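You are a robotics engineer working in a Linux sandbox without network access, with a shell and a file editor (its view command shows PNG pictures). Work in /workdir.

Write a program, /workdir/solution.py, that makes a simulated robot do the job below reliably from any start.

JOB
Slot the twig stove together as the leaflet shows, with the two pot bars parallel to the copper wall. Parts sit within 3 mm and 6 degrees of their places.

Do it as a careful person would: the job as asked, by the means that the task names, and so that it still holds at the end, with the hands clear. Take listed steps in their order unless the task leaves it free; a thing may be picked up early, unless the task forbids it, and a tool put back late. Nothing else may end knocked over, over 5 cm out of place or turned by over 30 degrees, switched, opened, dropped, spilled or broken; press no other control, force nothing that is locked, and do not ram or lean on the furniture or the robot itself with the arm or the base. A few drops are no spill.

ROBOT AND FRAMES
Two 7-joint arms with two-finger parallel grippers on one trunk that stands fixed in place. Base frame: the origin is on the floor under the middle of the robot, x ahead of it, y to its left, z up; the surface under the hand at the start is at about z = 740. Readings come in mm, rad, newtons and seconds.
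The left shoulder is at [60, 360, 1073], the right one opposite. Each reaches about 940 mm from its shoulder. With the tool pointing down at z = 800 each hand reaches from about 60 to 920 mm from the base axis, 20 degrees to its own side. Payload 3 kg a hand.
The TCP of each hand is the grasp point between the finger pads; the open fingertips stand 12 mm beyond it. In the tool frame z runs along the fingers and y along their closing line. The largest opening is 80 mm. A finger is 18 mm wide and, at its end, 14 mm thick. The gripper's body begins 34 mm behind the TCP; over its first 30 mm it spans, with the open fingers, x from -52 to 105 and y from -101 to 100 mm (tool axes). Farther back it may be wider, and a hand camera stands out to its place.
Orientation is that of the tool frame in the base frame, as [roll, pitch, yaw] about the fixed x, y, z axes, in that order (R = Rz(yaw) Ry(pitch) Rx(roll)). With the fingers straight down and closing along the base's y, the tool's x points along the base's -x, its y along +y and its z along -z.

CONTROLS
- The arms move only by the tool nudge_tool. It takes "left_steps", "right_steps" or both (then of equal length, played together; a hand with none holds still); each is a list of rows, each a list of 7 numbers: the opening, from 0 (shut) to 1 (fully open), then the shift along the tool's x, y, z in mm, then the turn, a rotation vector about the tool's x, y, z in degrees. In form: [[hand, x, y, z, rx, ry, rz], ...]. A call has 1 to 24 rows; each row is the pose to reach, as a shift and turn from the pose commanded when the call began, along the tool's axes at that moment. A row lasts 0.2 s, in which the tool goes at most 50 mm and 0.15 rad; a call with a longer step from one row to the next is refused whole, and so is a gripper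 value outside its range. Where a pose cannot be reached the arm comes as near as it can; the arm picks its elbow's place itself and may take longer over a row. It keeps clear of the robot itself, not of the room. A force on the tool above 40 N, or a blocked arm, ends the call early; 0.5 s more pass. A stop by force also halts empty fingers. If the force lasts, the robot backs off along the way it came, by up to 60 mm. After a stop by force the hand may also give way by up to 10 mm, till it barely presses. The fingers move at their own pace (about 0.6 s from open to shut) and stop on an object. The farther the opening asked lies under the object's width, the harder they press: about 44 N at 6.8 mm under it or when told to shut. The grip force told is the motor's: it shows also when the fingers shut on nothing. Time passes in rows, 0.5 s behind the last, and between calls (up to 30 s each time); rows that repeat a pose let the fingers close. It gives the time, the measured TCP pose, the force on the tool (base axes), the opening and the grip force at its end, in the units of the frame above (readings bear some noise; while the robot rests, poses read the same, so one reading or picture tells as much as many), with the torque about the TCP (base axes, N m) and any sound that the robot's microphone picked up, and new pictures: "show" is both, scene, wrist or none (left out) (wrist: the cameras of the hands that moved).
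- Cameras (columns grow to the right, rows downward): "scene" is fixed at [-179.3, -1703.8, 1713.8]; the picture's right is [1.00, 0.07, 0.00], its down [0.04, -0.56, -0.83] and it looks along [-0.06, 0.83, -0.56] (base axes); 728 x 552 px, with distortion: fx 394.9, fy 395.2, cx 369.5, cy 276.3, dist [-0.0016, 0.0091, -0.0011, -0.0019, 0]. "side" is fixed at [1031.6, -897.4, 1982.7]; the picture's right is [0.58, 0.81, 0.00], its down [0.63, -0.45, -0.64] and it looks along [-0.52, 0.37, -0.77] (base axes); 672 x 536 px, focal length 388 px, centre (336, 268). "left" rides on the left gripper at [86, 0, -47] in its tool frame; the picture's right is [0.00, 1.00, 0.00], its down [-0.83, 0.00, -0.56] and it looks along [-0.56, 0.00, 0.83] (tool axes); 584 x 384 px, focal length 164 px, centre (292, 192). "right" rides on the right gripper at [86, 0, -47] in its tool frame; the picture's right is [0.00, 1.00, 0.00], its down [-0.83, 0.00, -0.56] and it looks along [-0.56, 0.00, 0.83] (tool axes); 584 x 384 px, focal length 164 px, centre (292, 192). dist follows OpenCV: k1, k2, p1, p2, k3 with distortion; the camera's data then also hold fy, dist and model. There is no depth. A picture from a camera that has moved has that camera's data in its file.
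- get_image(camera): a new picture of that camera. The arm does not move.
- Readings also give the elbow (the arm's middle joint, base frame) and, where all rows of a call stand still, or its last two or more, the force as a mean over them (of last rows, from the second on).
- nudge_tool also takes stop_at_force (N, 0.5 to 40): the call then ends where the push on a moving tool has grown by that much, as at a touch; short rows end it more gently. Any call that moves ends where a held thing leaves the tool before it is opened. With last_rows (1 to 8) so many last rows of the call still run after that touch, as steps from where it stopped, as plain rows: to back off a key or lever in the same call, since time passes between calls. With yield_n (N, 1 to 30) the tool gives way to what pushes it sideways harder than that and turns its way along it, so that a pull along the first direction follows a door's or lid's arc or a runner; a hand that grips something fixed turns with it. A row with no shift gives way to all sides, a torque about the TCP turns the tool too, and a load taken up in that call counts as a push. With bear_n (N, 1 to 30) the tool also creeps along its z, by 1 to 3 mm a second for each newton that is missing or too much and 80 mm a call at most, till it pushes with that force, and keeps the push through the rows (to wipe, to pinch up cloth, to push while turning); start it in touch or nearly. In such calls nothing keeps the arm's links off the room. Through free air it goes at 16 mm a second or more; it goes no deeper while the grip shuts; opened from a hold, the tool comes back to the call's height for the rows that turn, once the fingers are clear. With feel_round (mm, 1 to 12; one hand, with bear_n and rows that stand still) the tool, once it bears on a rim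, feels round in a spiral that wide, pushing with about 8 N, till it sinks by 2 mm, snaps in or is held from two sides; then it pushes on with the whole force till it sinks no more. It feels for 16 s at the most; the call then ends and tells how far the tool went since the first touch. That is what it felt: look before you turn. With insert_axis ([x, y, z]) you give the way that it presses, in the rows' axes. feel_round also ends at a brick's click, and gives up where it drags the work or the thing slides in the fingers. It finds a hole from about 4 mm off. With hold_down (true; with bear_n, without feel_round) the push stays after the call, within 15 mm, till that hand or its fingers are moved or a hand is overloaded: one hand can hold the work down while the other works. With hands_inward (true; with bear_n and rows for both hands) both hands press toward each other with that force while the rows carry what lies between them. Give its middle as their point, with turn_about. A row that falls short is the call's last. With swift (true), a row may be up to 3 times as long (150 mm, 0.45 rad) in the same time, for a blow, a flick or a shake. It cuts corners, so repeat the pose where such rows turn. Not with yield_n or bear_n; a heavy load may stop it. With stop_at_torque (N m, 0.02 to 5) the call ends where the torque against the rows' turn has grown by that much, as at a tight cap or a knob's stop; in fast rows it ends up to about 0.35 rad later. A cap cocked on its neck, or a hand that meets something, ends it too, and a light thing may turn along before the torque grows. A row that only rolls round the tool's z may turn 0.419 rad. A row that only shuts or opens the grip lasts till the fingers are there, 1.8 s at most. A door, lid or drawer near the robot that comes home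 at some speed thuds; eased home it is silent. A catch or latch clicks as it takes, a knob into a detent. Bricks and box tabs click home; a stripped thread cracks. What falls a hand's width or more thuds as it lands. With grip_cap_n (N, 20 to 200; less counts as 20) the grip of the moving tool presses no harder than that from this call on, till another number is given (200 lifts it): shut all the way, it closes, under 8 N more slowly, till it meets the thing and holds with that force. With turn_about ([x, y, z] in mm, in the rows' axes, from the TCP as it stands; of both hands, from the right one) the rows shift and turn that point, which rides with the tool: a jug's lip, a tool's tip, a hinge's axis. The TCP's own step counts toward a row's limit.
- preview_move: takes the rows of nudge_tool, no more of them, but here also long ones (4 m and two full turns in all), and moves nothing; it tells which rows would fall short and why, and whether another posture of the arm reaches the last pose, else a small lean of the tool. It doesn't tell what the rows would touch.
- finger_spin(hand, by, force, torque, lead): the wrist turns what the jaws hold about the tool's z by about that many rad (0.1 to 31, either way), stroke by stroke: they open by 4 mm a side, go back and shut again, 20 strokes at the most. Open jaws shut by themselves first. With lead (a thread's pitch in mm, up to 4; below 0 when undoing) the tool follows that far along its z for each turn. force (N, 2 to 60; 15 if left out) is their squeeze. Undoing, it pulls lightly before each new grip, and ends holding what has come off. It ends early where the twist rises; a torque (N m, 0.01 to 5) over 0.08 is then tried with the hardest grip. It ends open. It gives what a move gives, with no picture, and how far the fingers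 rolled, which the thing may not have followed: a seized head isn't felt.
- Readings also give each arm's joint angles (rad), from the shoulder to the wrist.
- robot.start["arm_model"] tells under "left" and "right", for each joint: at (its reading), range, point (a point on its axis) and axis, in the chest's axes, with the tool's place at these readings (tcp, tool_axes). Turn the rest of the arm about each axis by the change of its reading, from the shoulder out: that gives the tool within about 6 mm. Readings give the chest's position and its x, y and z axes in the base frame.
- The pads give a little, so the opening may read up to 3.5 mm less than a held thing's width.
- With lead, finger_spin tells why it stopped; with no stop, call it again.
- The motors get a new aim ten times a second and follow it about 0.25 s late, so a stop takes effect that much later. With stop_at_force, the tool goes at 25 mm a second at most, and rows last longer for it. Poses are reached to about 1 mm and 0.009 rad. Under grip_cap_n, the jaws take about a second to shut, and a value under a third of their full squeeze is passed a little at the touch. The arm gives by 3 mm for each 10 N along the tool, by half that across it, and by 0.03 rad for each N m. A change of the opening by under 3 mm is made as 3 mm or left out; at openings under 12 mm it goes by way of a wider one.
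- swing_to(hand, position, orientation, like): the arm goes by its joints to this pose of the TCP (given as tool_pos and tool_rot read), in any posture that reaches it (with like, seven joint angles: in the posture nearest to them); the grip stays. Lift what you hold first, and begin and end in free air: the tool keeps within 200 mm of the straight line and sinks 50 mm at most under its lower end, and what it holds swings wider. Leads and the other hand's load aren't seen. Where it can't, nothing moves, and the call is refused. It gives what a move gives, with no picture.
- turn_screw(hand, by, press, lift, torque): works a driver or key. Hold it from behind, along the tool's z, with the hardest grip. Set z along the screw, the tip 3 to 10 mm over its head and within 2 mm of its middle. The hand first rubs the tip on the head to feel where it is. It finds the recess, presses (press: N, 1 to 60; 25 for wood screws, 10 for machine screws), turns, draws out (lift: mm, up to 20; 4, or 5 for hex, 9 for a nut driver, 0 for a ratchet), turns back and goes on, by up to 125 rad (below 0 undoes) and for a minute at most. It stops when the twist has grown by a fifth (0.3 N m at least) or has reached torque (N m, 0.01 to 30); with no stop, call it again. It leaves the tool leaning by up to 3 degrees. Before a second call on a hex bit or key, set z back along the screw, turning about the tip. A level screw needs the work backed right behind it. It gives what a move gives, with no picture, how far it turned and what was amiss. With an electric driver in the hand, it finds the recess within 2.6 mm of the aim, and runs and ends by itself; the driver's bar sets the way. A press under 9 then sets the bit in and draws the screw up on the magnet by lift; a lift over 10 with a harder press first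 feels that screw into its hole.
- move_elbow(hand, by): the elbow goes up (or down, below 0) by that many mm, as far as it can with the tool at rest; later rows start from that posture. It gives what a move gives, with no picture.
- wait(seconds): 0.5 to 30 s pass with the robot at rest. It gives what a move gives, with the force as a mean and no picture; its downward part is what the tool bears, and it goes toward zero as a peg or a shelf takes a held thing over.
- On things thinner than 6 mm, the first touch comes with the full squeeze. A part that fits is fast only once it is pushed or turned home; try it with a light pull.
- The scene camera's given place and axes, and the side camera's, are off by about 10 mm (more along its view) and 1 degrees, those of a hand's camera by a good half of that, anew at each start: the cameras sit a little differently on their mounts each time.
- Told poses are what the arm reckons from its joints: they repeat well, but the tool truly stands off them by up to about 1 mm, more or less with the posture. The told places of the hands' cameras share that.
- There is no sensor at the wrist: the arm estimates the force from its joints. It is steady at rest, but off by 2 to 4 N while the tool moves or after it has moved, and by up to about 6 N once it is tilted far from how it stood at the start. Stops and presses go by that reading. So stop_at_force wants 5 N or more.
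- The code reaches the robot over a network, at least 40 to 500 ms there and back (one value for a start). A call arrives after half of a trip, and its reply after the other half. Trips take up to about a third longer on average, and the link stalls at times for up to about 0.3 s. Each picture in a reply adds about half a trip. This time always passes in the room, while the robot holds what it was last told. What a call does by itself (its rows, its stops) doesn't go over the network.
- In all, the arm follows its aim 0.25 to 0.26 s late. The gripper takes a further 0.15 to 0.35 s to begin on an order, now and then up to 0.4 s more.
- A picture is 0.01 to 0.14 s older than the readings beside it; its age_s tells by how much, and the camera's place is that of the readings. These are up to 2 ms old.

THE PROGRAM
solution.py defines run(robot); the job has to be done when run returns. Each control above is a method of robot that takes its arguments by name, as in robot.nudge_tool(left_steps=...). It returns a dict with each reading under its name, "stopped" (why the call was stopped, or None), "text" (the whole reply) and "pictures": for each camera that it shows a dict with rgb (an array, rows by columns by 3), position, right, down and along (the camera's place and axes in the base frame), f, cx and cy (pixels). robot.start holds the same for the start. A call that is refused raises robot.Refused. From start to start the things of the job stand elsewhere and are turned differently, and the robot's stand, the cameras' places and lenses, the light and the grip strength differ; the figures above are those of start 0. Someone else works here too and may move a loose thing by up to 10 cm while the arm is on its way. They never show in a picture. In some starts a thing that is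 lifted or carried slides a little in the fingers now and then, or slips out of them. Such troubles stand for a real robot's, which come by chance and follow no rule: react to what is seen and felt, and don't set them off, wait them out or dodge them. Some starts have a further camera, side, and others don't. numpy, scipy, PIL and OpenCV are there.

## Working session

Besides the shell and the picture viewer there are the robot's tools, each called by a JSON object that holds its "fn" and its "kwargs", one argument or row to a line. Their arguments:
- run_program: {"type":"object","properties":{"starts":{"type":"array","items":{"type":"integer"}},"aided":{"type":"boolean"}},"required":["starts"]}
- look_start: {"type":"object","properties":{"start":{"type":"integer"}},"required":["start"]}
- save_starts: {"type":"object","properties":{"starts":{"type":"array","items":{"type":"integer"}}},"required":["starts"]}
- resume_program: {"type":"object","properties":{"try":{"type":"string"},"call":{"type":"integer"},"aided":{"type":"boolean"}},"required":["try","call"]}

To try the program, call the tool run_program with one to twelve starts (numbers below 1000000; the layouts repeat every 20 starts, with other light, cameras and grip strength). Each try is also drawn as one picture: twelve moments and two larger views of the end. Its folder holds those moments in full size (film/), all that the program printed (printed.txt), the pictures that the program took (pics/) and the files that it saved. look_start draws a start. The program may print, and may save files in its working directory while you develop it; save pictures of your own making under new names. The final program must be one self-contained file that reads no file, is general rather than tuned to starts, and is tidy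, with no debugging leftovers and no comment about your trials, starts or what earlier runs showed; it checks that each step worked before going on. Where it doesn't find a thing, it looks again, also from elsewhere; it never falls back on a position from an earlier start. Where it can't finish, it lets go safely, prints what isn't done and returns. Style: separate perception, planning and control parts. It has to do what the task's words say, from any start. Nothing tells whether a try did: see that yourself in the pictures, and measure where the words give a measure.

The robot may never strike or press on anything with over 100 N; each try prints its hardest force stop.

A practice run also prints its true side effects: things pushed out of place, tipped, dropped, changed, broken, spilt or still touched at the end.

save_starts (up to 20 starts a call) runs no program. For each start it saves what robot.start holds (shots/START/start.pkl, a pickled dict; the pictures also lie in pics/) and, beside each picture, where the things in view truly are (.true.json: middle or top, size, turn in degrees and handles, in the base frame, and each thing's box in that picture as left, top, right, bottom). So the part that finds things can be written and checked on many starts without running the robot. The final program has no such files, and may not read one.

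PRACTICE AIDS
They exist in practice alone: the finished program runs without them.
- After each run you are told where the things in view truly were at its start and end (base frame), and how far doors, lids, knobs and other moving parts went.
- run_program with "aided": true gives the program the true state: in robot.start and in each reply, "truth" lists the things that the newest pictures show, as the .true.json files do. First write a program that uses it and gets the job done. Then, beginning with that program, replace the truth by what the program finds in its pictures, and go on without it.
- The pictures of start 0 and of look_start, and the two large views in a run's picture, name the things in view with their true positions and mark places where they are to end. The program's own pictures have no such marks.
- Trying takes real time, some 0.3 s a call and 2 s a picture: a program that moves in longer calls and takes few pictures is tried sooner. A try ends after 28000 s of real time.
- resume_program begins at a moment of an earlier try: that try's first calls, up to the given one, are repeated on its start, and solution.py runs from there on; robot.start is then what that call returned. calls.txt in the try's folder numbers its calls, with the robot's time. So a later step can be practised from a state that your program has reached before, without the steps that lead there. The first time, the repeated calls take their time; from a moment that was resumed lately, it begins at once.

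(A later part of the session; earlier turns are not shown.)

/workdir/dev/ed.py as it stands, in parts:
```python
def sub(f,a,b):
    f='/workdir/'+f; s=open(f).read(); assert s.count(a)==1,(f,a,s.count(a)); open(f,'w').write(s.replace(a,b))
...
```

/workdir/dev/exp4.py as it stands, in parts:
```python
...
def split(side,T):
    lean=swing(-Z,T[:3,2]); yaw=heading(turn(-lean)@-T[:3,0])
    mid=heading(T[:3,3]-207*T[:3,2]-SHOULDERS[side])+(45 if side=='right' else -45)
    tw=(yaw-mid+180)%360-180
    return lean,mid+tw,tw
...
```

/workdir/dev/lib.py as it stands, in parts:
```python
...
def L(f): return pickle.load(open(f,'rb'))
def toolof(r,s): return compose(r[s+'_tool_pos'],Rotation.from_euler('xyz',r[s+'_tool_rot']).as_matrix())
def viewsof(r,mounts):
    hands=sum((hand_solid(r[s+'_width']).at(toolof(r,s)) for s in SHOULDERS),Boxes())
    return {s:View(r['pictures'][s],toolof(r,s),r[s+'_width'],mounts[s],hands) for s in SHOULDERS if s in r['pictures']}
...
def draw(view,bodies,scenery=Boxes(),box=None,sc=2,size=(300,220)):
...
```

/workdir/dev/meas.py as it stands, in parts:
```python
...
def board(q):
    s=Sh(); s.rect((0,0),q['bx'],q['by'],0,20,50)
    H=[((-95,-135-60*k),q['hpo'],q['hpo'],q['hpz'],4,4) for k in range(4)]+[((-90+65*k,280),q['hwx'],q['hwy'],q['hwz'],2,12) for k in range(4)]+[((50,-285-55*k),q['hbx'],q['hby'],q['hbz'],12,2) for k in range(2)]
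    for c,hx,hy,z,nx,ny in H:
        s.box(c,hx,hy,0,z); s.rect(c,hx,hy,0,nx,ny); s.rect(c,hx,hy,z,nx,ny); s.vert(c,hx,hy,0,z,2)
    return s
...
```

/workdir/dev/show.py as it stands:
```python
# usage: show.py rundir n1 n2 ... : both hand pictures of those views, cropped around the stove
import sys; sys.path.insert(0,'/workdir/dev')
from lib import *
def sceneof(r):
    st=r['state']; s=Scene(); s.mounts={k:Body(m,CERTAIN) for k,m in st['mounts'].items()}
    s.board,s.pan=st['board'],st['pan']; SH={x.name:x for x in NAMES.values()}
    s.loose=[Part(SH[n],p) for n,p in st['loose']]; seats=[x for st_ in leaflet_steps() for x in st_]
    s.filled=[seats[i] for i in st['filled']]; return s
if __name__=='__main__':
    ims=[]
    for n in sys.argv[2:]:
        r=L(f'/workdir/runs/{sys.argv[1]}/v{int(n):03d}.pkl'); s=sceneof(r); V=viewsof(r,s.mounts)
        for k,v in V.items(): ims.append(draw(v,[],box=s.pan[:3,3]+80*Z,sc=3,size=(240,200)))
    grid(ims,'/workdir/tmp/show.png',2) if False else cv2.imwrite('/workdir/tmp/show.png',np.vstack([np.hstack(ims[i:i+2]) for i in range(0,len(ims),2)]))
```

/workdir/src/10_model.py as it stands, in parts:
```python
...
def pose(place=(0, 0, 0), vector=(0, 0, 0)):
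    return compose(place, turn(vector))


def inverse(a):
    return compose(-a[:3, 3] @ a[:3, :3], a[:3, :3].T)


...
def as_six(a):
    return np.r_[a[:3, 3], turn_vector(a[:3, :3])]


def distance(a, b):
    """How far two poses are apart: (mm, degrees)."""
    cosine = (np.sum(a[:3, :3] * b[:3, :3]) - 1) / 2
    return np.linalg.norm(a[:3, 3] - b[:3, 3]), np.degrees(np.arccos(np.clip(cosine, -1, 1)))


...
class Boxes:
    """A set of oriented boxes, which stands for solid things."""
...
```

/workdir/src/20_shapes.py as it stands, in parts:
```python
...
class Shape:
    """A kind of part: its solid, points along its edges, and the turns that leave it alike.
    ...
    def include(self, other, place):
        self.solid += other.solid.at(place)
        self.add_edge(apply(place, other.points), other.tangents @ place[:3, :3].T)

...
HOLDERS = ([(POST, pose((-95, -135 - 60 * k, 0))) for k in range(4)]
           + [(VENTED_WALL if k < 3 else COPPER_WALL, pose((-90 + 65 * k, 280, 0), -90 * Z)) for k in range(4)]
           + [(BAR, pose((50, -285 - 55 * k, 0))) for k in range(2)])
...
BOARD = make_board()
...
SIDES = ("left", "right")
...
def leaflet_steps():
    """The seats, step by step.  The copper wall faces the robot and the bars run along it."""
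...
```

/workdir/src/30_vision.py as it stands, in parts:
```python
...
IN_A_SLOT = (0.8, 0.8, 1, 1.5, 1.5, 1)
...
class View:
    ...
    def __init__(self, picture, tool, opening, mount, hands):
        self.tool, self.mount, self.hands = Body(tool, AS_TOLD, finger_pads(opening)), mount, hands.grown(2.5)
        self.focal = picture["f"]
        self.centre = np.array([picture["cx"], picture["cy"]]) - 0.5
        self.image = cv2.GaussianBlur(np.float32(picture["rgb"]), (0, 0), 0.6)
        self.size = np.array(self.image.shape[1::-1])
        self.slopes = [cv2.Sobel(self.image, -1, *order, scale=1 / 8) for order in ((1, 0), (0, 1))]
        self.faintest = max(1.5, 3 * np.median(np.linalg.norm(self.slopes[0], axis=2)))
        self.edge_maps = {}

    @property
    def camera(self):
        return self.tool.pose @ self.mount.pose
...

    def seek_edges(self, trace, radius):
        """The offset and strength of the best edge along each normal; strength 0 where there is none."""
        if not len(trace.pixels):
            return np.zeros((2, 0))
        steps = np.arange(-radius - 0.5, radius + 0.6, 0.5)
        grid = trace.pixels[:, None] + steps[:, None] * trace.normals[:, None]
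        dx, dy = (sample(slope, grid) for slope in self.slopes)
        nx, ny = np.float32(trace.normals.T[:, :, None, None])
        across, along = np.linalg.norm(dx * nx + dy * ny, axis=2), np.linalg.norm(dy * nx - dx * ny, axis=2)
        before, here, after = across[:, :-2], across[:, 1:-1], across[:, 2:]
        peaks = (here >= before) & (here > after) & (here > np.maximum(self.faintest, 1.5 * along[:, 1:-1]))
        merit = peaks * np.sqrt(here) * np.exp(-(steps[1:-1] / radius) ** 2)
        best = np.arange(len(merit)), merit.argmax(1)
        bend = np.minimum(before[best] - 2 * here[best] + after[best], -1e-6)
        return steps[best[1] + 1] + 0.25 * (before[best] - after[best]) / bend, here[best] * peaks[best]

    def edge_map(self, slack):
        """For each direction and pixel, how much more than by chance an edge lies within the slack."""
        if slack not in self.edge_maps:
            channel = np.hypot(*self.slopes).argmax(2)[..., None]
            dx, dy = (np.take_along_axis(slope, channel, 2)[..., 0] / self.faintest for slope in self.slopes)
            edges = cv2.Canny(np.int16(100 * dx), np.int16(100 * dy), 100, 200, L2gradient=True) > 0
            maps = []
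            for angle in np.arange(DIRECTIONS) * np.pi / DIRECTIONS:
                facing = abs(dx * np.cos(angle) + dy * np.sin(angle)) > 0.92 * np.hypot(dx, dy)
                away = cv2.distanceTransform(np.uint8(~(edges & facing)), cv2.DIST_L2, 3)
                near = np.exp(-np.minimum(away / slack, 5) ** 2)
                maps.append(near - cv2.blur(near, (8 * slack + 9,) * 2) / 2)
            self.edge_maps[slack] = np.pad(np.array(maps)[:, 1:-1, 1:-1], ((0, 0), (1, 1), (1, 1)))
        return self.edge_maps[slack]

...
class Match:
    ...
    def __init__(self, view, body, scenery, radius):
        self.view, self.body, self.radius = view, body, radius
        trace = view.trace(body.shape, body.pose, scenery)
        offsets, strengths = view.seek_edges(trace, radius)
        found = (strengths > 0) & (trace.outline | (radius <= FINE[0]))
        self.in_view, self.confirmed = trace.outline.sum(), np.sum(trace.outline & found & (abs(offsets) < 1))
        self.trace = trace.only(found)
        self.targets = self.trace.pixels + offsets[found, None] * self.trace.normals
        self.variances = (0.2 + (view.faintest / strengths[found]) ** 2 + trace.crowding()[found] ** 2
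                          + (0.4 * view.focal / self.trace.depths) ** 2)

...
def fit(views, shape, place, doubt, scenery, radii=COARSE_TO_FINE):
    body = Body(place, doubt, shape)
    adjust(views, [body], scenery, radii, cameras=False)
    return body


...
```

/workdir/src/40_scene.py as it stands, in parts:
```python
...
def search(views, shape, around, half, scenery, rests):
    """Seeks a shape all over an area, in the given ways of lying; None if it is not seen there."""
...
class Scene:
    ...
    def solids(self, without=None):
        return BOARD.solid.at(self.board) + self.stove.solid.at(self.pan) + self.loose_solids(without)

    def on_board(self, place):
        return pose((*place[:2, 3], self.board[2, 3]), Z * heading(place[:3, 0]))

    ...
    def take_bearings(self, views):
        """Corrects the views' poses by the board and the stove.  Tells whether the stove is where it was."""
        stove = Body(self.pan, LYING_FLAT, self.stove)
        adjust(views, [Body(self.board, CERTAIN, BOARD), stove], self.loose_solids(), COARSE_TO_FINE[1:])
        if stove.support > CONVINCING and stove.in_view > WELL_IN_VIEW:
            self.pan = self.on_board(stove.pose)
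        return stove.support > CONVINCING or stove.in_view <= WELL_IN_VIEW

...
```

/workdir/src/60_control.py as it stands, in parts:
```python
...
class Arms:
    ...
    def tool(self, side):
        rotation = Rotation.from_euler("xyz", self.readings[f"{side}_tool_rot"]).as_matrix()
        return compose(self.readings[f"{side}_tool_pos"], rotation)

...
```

```bash
cd /workdir; for s in 15 31 37 21 2; do echo == $s; n=$(grep -n -m1 "search vented" runs/011_start$s/log.txt | cut -d: -f1); head -n $n runs/011_start$s/log.txt | tail -n 14| grep -A2 -E "views" | cut -c1-200; done
cat > dev/showp.py <<'EOF'
# usage: showp.py run:n:partindex ... : hand pictures around a loose part with its fitted outline
import sys; sys.path.insert(0,'/workdir/dev')
from show import *
ims=[]
for a in sys.argv[1:]:
    run,n,*i=a.split(':')
    r=L(f'/workdir/runs/{run}/v{int(n):03d}.pkl'); s=sceneof(r); V=viewsof(r,s.mounts); s.take_bearings(list(V.values()))
    if i: part=s.loose[int(i[0])]
    else: part=min(s.loose,key=lambda p:min(np.linalg.norm(p.pose[:2,3]-toolof(r,k)[:2,3]) for k in SIDES))
    b=fit(list(V.values()),part.shape,part.pose,IN_A_SLOT,s.solids(part))
    print(a,part.shape.name,b.support,b.in_view,as_six(inverse(part.pose)@b.pose))
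    for k,v in V.items(): ims.append(draw(v,[b],s.solids(part),box=part.pose[:3,3]+40*Z,sc=3,size=(240,170)))
cv2.imwrite('/workdir/tmp/show.png',np.vstack([np.hstack(ims[i:i+2]) for i in range(0,len(ims),2)]))
EOF
python dev/showp.py 011_start15:26 011_start31:24 011_start21:26
```

```text
== 15
 253.8 views 26
 253.8     fit board 0.90/495  | stove 0.81/393 [-0.26 -0.36 -0.2   0.01  0.02 -0.04] tools 0.3/0.09 0.5/0.12
 253.8     fit vented wall 0.40/134 [-0.48 -1.84 -0.47 -1.4  -2.47 -0.34]
== 31
 278.4 views 24
 278.4     fit board 0.89/574  | stove 0.73/554 [ 0.18 -1.02 -0.35  0.05 -0.   -0.07] tools 0.4/0.07 0.4/0.07
 278.4     fit vented wall 0.40/220 [ 0.17 -2.29  0.47 -2.07 -0.66  1.41]
== 37
 279.3 views 28
 279.3     fit board 0.93/492  | stove 0.82/410 [-0.35  0.51 -0.39 -0.08 -0.    0.1 ] tools 0.5/0.14 0.9/0.08
 279.3     fit vented wall 0.42/203 [-0.13  0.55 -0.13 -0.07  0.29 -1.74]
== 21
 265.6 views 26
 265.6     fit board 0.92/561  | stove 0.78/472 [-0.07 -0.06 -0.52  0.02  0.03 -0.36] tools 0.6/0.12 0.5/0.15
 265.6     fit vented wall 0.34/289 [-0.03 -2.76 -0.08 -1.84 -0.6  -0.87]
== 2
 277.7 views 26
 277.7     fit board 0.88/526  | stove 0.78/570 [ 0.36 -2.16 -0.37  0.03 -0.01 -0.08] tools 0.9/0.13 0.3/0.05
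 277.7     fit vented wall 0.42/172 [ 0.03 -1.89  0.16 -1.74 -0.76  1.21]
011_start15:26 vented wall 0.4027777777777778 134 [-0.48 -1.84 -0.47 -1.4  -2.47 -0.34]
011_start31:24 vented wall 0.4043478260869565 220 [ 0.17 -2.29  0.47 -2.07 -0.66  1.41]
011_start21:26 vented wall 0.3411371237458194 289 [-0.03 -2.76 -0.08 -1.84 -0.6  -0.87]
```

View /workdir/tmp/show.png

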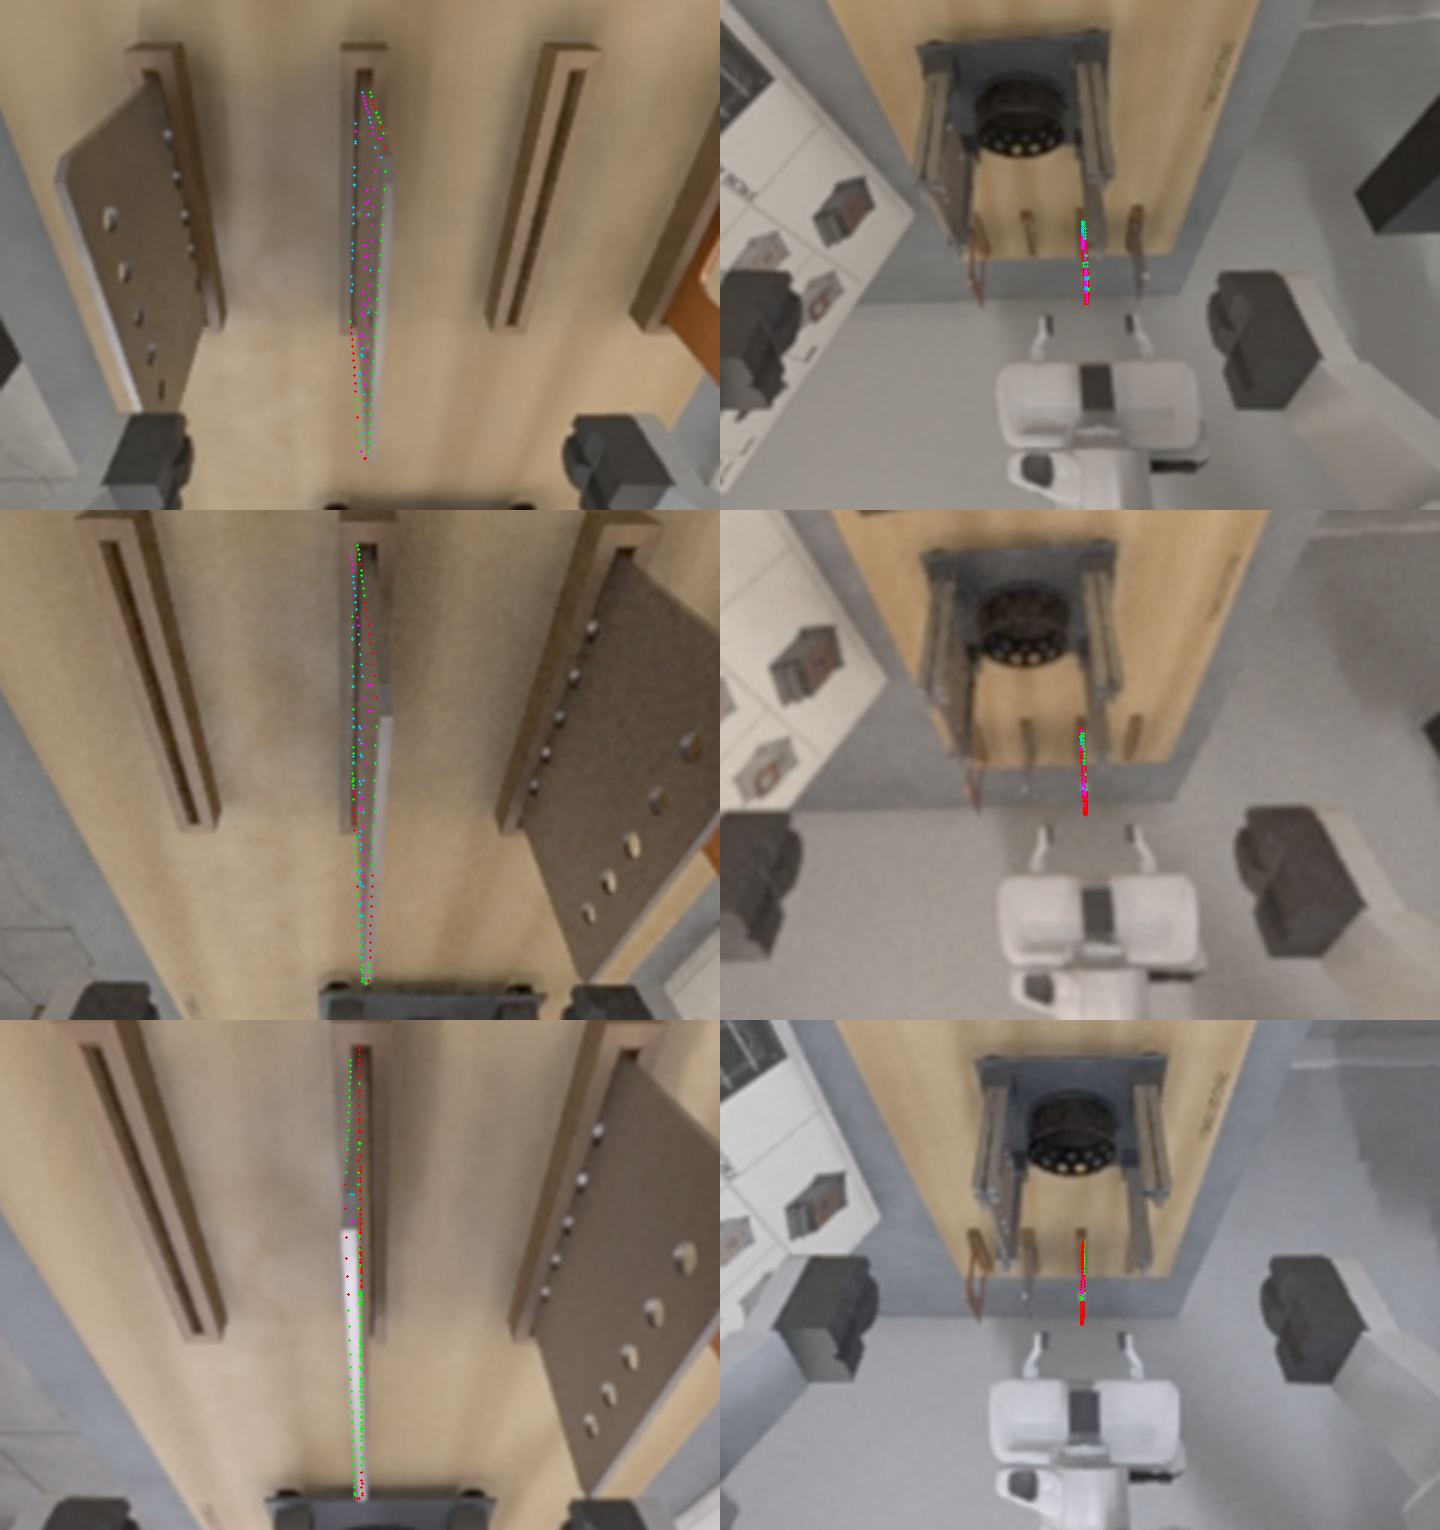

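```bash
cd /workdir; cat > dev/stat.py <<'EOF'
# support statistics by stage from the logs
import re,glob,sys,numpy as np,collections
np.set_printoptions(precision=2,suppress=True,linewidth=200)
S=collections.defaultdict(list); D=collections.defaultdict(list)
for f in sorted(glob.glob(f'/workdir/runs/{sys.argv[1]}*/log.txt')):
    Ls=[re.sub(' +',' ',l.strip()) for l in open(f) if 'notch' not in l]
    for i,l in enumerate(Ls[:-3]):
        if ' views ' in l and 'stove' in Ls[i+1]:
            m=re.search(r'board ([\d.]+)/(\d+) \| stove ([\d.]+)/(\d+)',Ls[i+1]); tag=f.split('/')[3]+':'+l.split()[-1]
            S['board','all'].append((float(m[1]),int(m[2]),tag)); S['stove','all'].append((float(m[3]),int(m[4]),tag))
            m=re.search(r'fit (.*?) ([\d.]+)/(\d+) \[(.*)\]',Ls[i+2])
            if not m: continue
            st='held' if 'INHAND' in Ls[i+3] else 'seated' if 'SEATED' in Ls[i+3] else 'pick'
            S[m[1],st].append((float(m[2]),int(m[3]),tag)); D[m[1],st].append(np.array(m[4].split(),float))
for k in sorted(S,key=lambda k:k[::-1]):
    v=sorted(S[k]); a=np.array([x[:2] for x in v])
    print(k,len(v),np.percentile(a[:,0],[0,5,50]),'n',np.percentile(a[:,1],[0,50]),v[0][2],'max|d|',abs(np.array(D[k])).max(0) if k in D else '')
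EOF
python dev/stat.py '01[01]'
```

```text
('board', 'all') 902 [0.54 0.8  0.89] n [121.  403.5] 011_start41:40 max|d| 
('stove', 'all') 902 [0.53 0.76 0.86] n [ 54.  361.5] 011_start2:23 max|d| 
('copper wall', 'held') 12 [0.66 0.7  0.79] n [134.  160.5] 011_start37:35 max|d| [0.94 0.39 1.29 0.38 0.99 0.19]
('corner post', 'held') 58 [0.59 0.64 0.72] n [ 91.  125.5] 011_start30:12 max|d| [1.51 0.21 1.07 0.13 0.67 0.1 ]
('fire basket', 'held') 13 [0.29 0.36 0.6 ] n [44. 78.] 011_start20:7 max|d| [0.84 0.28 0.68 0.5  0.72 0.  ]
('pot bar', 'held') 25 [0.54 0.6  0.77] n [ 84. 100.] 011_start23:40 max|d| [0.52 0.3  2.05 0.32 0.88 0.18]
('top frame', 'held') 11 [0.76 0.77 0.83] n [194. 225.] 011_start37:38 max|d| [0.2  0.21 0.41 0.4  0.86 0.14]
('vented wall', 'held') 39 [0.62 0.72 0.81] n [103. 181.] 011_start2:24 max|d| [1.17 0.47 1.32 0.28 2.5  0.26]
('copper wall', 'pick') 38 [0.39 0.43 0.84] n [135.  167.5] 011_start15:34 max|d| [2.08 3.2  1.84 2.59 1.63 0.7 ]
('corner post', 'pick') 171 [0.55 0.62 0.75] n [ 63. 111.] 010_start39:17 max|d| [5.32 0.6  5.78 0.73 6.28 0.78]
('fire basket', 'pick') 63 [0.14 0.57 0.75] n [44. 85.] 011_start30:6 max|d| [1.86 1.51 0.93 6.53 2.92 6.76]
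('pot bar', 'pick') 73 [0.65 0.75 0.85] n [ 90. 130.] 011_start38:47 max|d| [1.61 0.93 3.21 1.68 3.89 0.36]
('top frame', 'pick') 35 [0.81 0.83 0.92] n [145. 225.] 010_start34:47 max|d| [0.96 1.26 1.22 0.56 0.4  0.38]
('vented wall', 'pick') 117 [0.16 0.42 0.78] n [102. 202.] 011_start2:27 max|d| [1.46 2.76 2.41 3.32 3.19 1.94]
('copper wall', 'seated') 19 [0.72 0.76 0.84] n [ 64. 105.] 011_start37:36 max|d| [0.36 2.   1.84 0.91 2.3  0.63]
('corner post', 'seated') 82 [0.53 0.58 0.71] n [ 99.  141.5] 011_start30:13 max|d| [0.66 0.92 1.15 0.53 0.94 1.08]
('fire basket', 'seated') 23 [0.61 0.64 0.73] n [56. 70.] 010_start23:9 max|d| [1.35 1.51 1.41 1.9  3.33 6.14]
('pot bar', 'seated') 41 [0.61 0.7  0.82] n [138. 168.] 011_start38:46 max|d| [1.62 1.71 1.67 3.27 2.38 0.67]
('top frame', 'seated') 19 [0.66 0.7  0.77] n [284. 325.] 011_start2:43 max|d| [0.94 0.99 0.55 0.4  0.39 0.38]
('vented wall', 'seated') 61 [0.56 0.7  0.86] n [ 77. 123.] 011_start21:28 max|d| [0.88 3.19 1.43 2.22 1.6  0.93]
```

View /workdir/runs/011_start41/film.png

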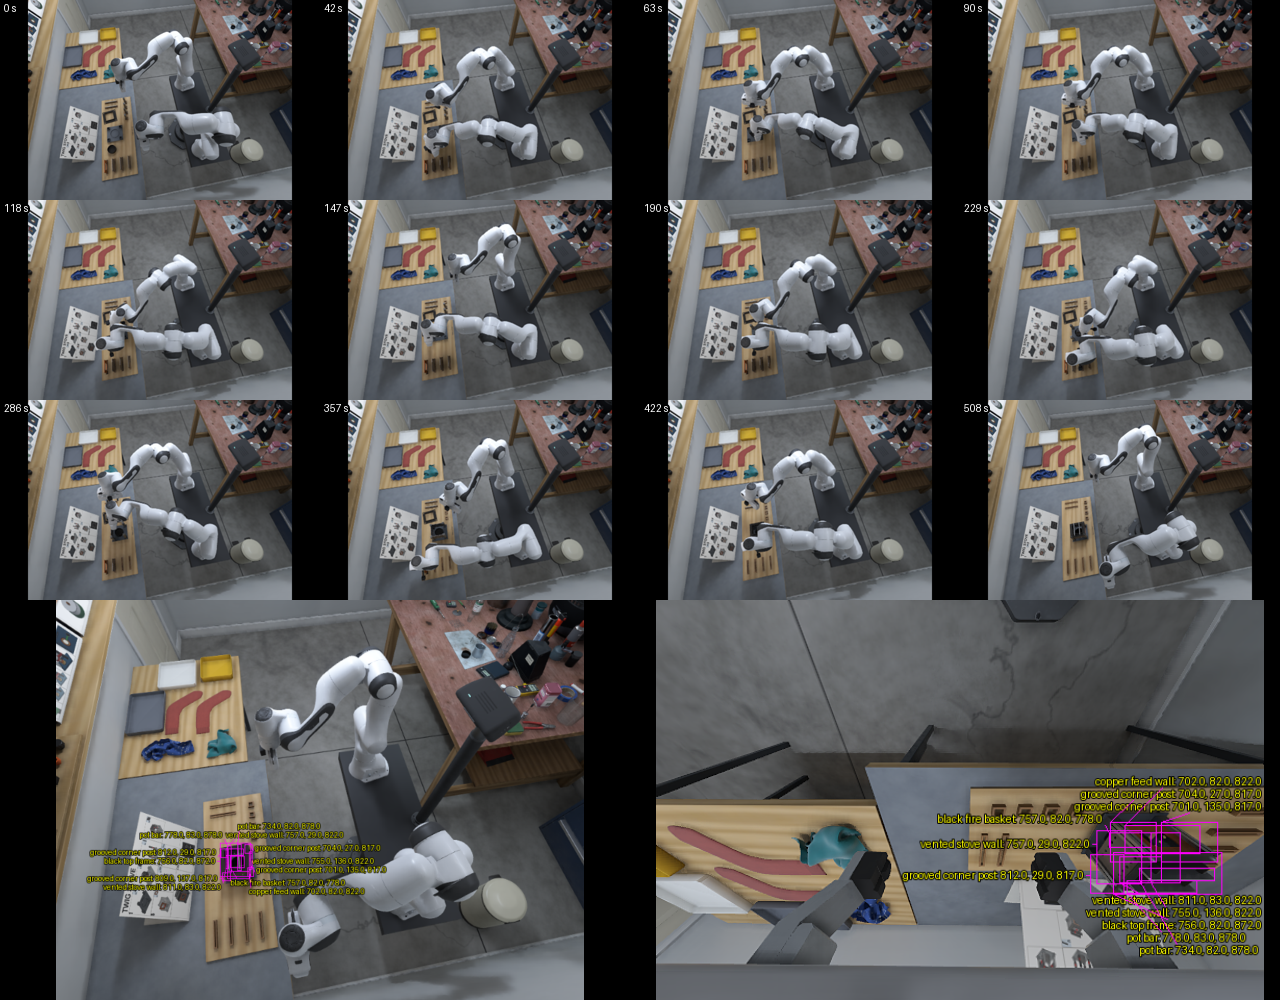

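```bash
cd /workdir; cp -r src tmp/src_011; cat dev/ed.py; cat > tmp/e.py <<'EOF'
import sys; sys.path.insert(0,'/workdir/dev')
from ed import *
f='/workdir/src/30_vision.py'
sub(f,'''        self.edge_maps = {}

    @property
    def camera''','''        self.unexplained = np.ones(self.image.shape[:2], np.float32)
        self.edge_maps = {}

    @property
    def camera''')
sub(f,'''    def seek_edges(self''','''    def discount(self, known):
        """Marks the edges of the known things, which are no evidence of anything else."""
        trace = self.trace(known, pose(), Boxes())
        halves = 5 * trace.normals[:, ::-1] * (1, -1) * (self.focal / trace.depths)[:, None]
        strokes = np.int32(16 * np.stack([trace.pixels - halves, trace.pixels + halves], axis=1))
        self.unexplained = cv2.polylines(np.ones_like(self.unexplained), list(strokes), False, 0, 2, shift=4)
        self.edge_maps = {}

    def seek_edges(self''')
sub(f,'''100, 200, L2gradient=True) > 0
''','''100, 200, L2gradient=True) * self.unexplained > 0
''')
sub(f,'''        self.in_view, self.confirmed = trace.outline.sum(), np.sum(trace.outline & found & (abs(offsets) < 1))
''','''        columns, rows = np.rint(trace.pixels).astype(int).T
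        telling = trace.outline * view.unexplained[rows, columns] * np.minimum(1, view.focal / trace.depths)
        self.in_view, self.confirmed = telling.sum(), telling @ (found & (abs(offsets) < 1))
''')
f='/workdir/src/40_scene.py'
sub(f,'''    def on_board(self, place):''','''    def known(self, without):
        shape = Shape("known things")
        for other, place in [(BOARD, self.board), (self.stove, self.pan)] + [
                (part.shape, part.pose) for part in self.loose if part is not without]:
            shape.include(other, place)
        return shape

    def on_board(self, place):''')
EOF
python tmp/e.py
cat > dev/t_evid.py <<'EOF'
# support of present and absent parts in holders and seats
import sys; sys.path.insert(0,'/workdir/dev')
from show import *
from multiprocessing import Pool
def one(f):
    r=L(f)
    if r['state']['pan'] is None: return []
    s=sceneof(r); V=list(viewsof(r,s.mounts).values()); s.take_bearings(V); out=[]
    def test(kind,shape,place,part,present):
        if min(np.linalg.norm(v.tool.pose[:2,3]-place[:2,3]) for v in V)>140: return
        t=time.process_time(); K=s.known(part)
        for v in V: v.discount(K)
        t=time.process_time()-t
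        b=fit(V,shape,place,IN_A_SLOT,K.solid)
        out.append((kind,shape.name,present,b.support,b.in_view,f[14:],t))
    for shape,pl in HOLDERS:
        pl=s.board@pl; here=[p for p in s.loose if distance(p.pose,pl)[0]<8]
        test('holder',shape,pl,here[0] if here else None,bool(here))
    if not r['state']['carried'] and s.filled:
        seats=[x for st in leaflet_steps() for x in st]; n=len(s.filled)
        if n<12: test('seat',seats[n].shape,s.pan@seats[n].pose,None,False)
        last=s.filled.pop(); test('seat',last.shape,s.pan@last.pose,None,True)
    return out
if __name__=='__main__':
    fs=[f for k in sys.argv[1:] for f in sorted(glob.glob(f'/workdir/runs/{k}/v*.pkl'))]
    R=sum(Pool(2).map(one,fs),[]); pickle.dump(R,open('/workdir/tmp/evid.pkl','wb'))
    print('discount time',np.mean([x[-1] for x in R]))
    for k in sorted({x[:3] for x in R}):
        a=sorted((x[3:6] for x in R if x[:3]==k and x[4]>25),reverse=not k[2])
        if a: print(k,len(a),np.percentile([x[0] for x in a],[0,5,50,95,100]),'n',np.percentile([x[1] for x in a],[5,50]).round(),a[0][2],round(a[0][1]))
EOF
OMP_NUM_THREADS=1 python dev/t_evid.py 011_start20 011_start23 011_start25 011_start30 011_start32 011_start41
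```

```text
def sub(f,a,b):
    f='/workdir/'+f; s=open(f).read(); assert s.count(a)==1,(f,a,s.count(a)); open(f,'w').write(s.replace(a,b))
def between(f,a,b,new):
    f='/workdir/'+f; s=open(f).read(); assert s.count(a)==1,(f,a,s.count(a)); i=s.index(a); j=s.index(b,i) if b else len(s); open(f,'w').write(s[:i]+new+s[j:])Traceback (most recent call last):
  File "/workdir/tmp/e.py", line 4, in <module>
    sub(f,'''        self.edge_maps = {}
    ~~~^^^^^^^^^^^^^^^^^^^^^^^^^^^^^^^^^
    
    
    ...<4 lines>...
        @property
        ^^^^^^^^^
        def camera''')
        ^^^^^^^^^^^^^^
  File "/workdir/dev/ed.py", line 2, in sub
    f='/workdir/'+f; s=open(f).read(); assert s.count(a)==1,(f,a,s.count(a)); open(f,'w').write(s.replace(a,b))
                       ~~~~^^^
FileNotFoundError: [Errno 2] No such file or directory: '/workdir//workdir/src/30_vision.py'
multiprocessing.pool.RemoteTraceback: 
"""
Traceback (most recent call last):
  File "/workdir/dev/t_evid.py", line 18, in one
    test('holder',shape,pl,here[0] if here else None,bool(here))
    ~~~~^^^^^^^^^^^^^^^^^^^^^^^^^^^^^^^^^^^^^^^^^^^^^^^^^^^^^^^^
  File "/workdir/dev/t_evid.py", line 11, in test
    t=time.process_time(); K=s.known(part)
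                             ^^^^^^^
AttributeError: 'Scene' object has no attribute 'known'
"""

The above exception was the direct cause of the following exception:

Traceback (most recent call last):
  File "/workdir/dev/t_evid.py", line 26, in <module>
    R=sum(Pool(2).map(one,fs),[]); pickle.dump(R,open('/workdir/tmp/evid.pkl','wb'))
          ~~~~~~~~~~~^^^^^^^^
AttributeError: 'Scene' object has no attribute 'known'
```

```bash
cd /workdir; sed -i "s#f='/workdir/src#f='src#" tmp/e.py; python tmp/e.py && OMP_NUM_THREADS=1 python dev/t_evid.py 011_start20 011_start23 011_start25 011_start30 011_start32 011_start41 2>&1 | tail -30
```

```text
discount time 0.06316622597837153
('holder', 'copper wall', True) 35 [0.63 0.65 0.78 0.88 0.93] n [44. 73.] 011_start30/v007.pkl 35
('holder', 'corner post', False) 187 [0.01 0.06 0.18 0.36 0.43] n [29. 56.] 011_start41/v020.pkl 80
('holder', 'corner post', True) 93 [0.46 0.58 0.71 0.79 0.84] n [41. 60.] 011_start32/v006.pkl 40
('holder', 'pot bar', False) 3 [0.12 0.13 0.25 0.25 0.25] n [32. 34.] 011_start41/v042.pkl 34
('holder', 'pot bar', True) 78 [0.62 0.64 0.8  0.89 0.89] n [29. 79.] 011_start23/v013.pkl 76
('holder', 'vented wall', False) 32 [0.02 0.02 0.11 0.23 0.25] n [40. 56.] 011_start25/v035.pkl 37
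('holder', 'vented wall', True) 110 [0.47 0.56 0.71 0.84 0.92] n [41. 76.] 011_start30/v007.pkl 28
('seat', 'copper wall', False) 1 [0.73 0.73 0.73 0.73 0.73] n [27. 27.] 011_start41/v034.pkl 27
('seat', 'corner post', False) 1 [0.16 0.16 0.16 0.16 0.16] n [47. 47.] 011_start30/v018.pkl 47
('seat', 'corner post', True) 30 [0.57 0.64 0.72 0.82 0.87] n [47. 60.] 011_start32/v017.pkl 49
('seat', 'fire basket', True) 7 [0.65 0.67 0.75 0.77 0.77] n [29. 35.] 011_start41/v009.pkl 28
('seat', 'pot bar', False) 2 [0.75 0.75 0.78 0.81 0.81] n [30. 36.] 011_start20/v042.pkl 43
('seat', 'pot bar', True) 6 [0.7  0.71 0.75 0.81 0.82] n [56. 59.] 011_start30/v045.pkl 56
('seat', 'top frame', True) 12 [0.59 0.65 0.77 0.85 0.86] n [38. 80.] 011_start25/v036.pkl 38
('seat', 'vented wall', True) 18 [0.51 0.68 0.76 0.84 0.85] n [31. 41.] 011_start25/v026.pkl 29
```

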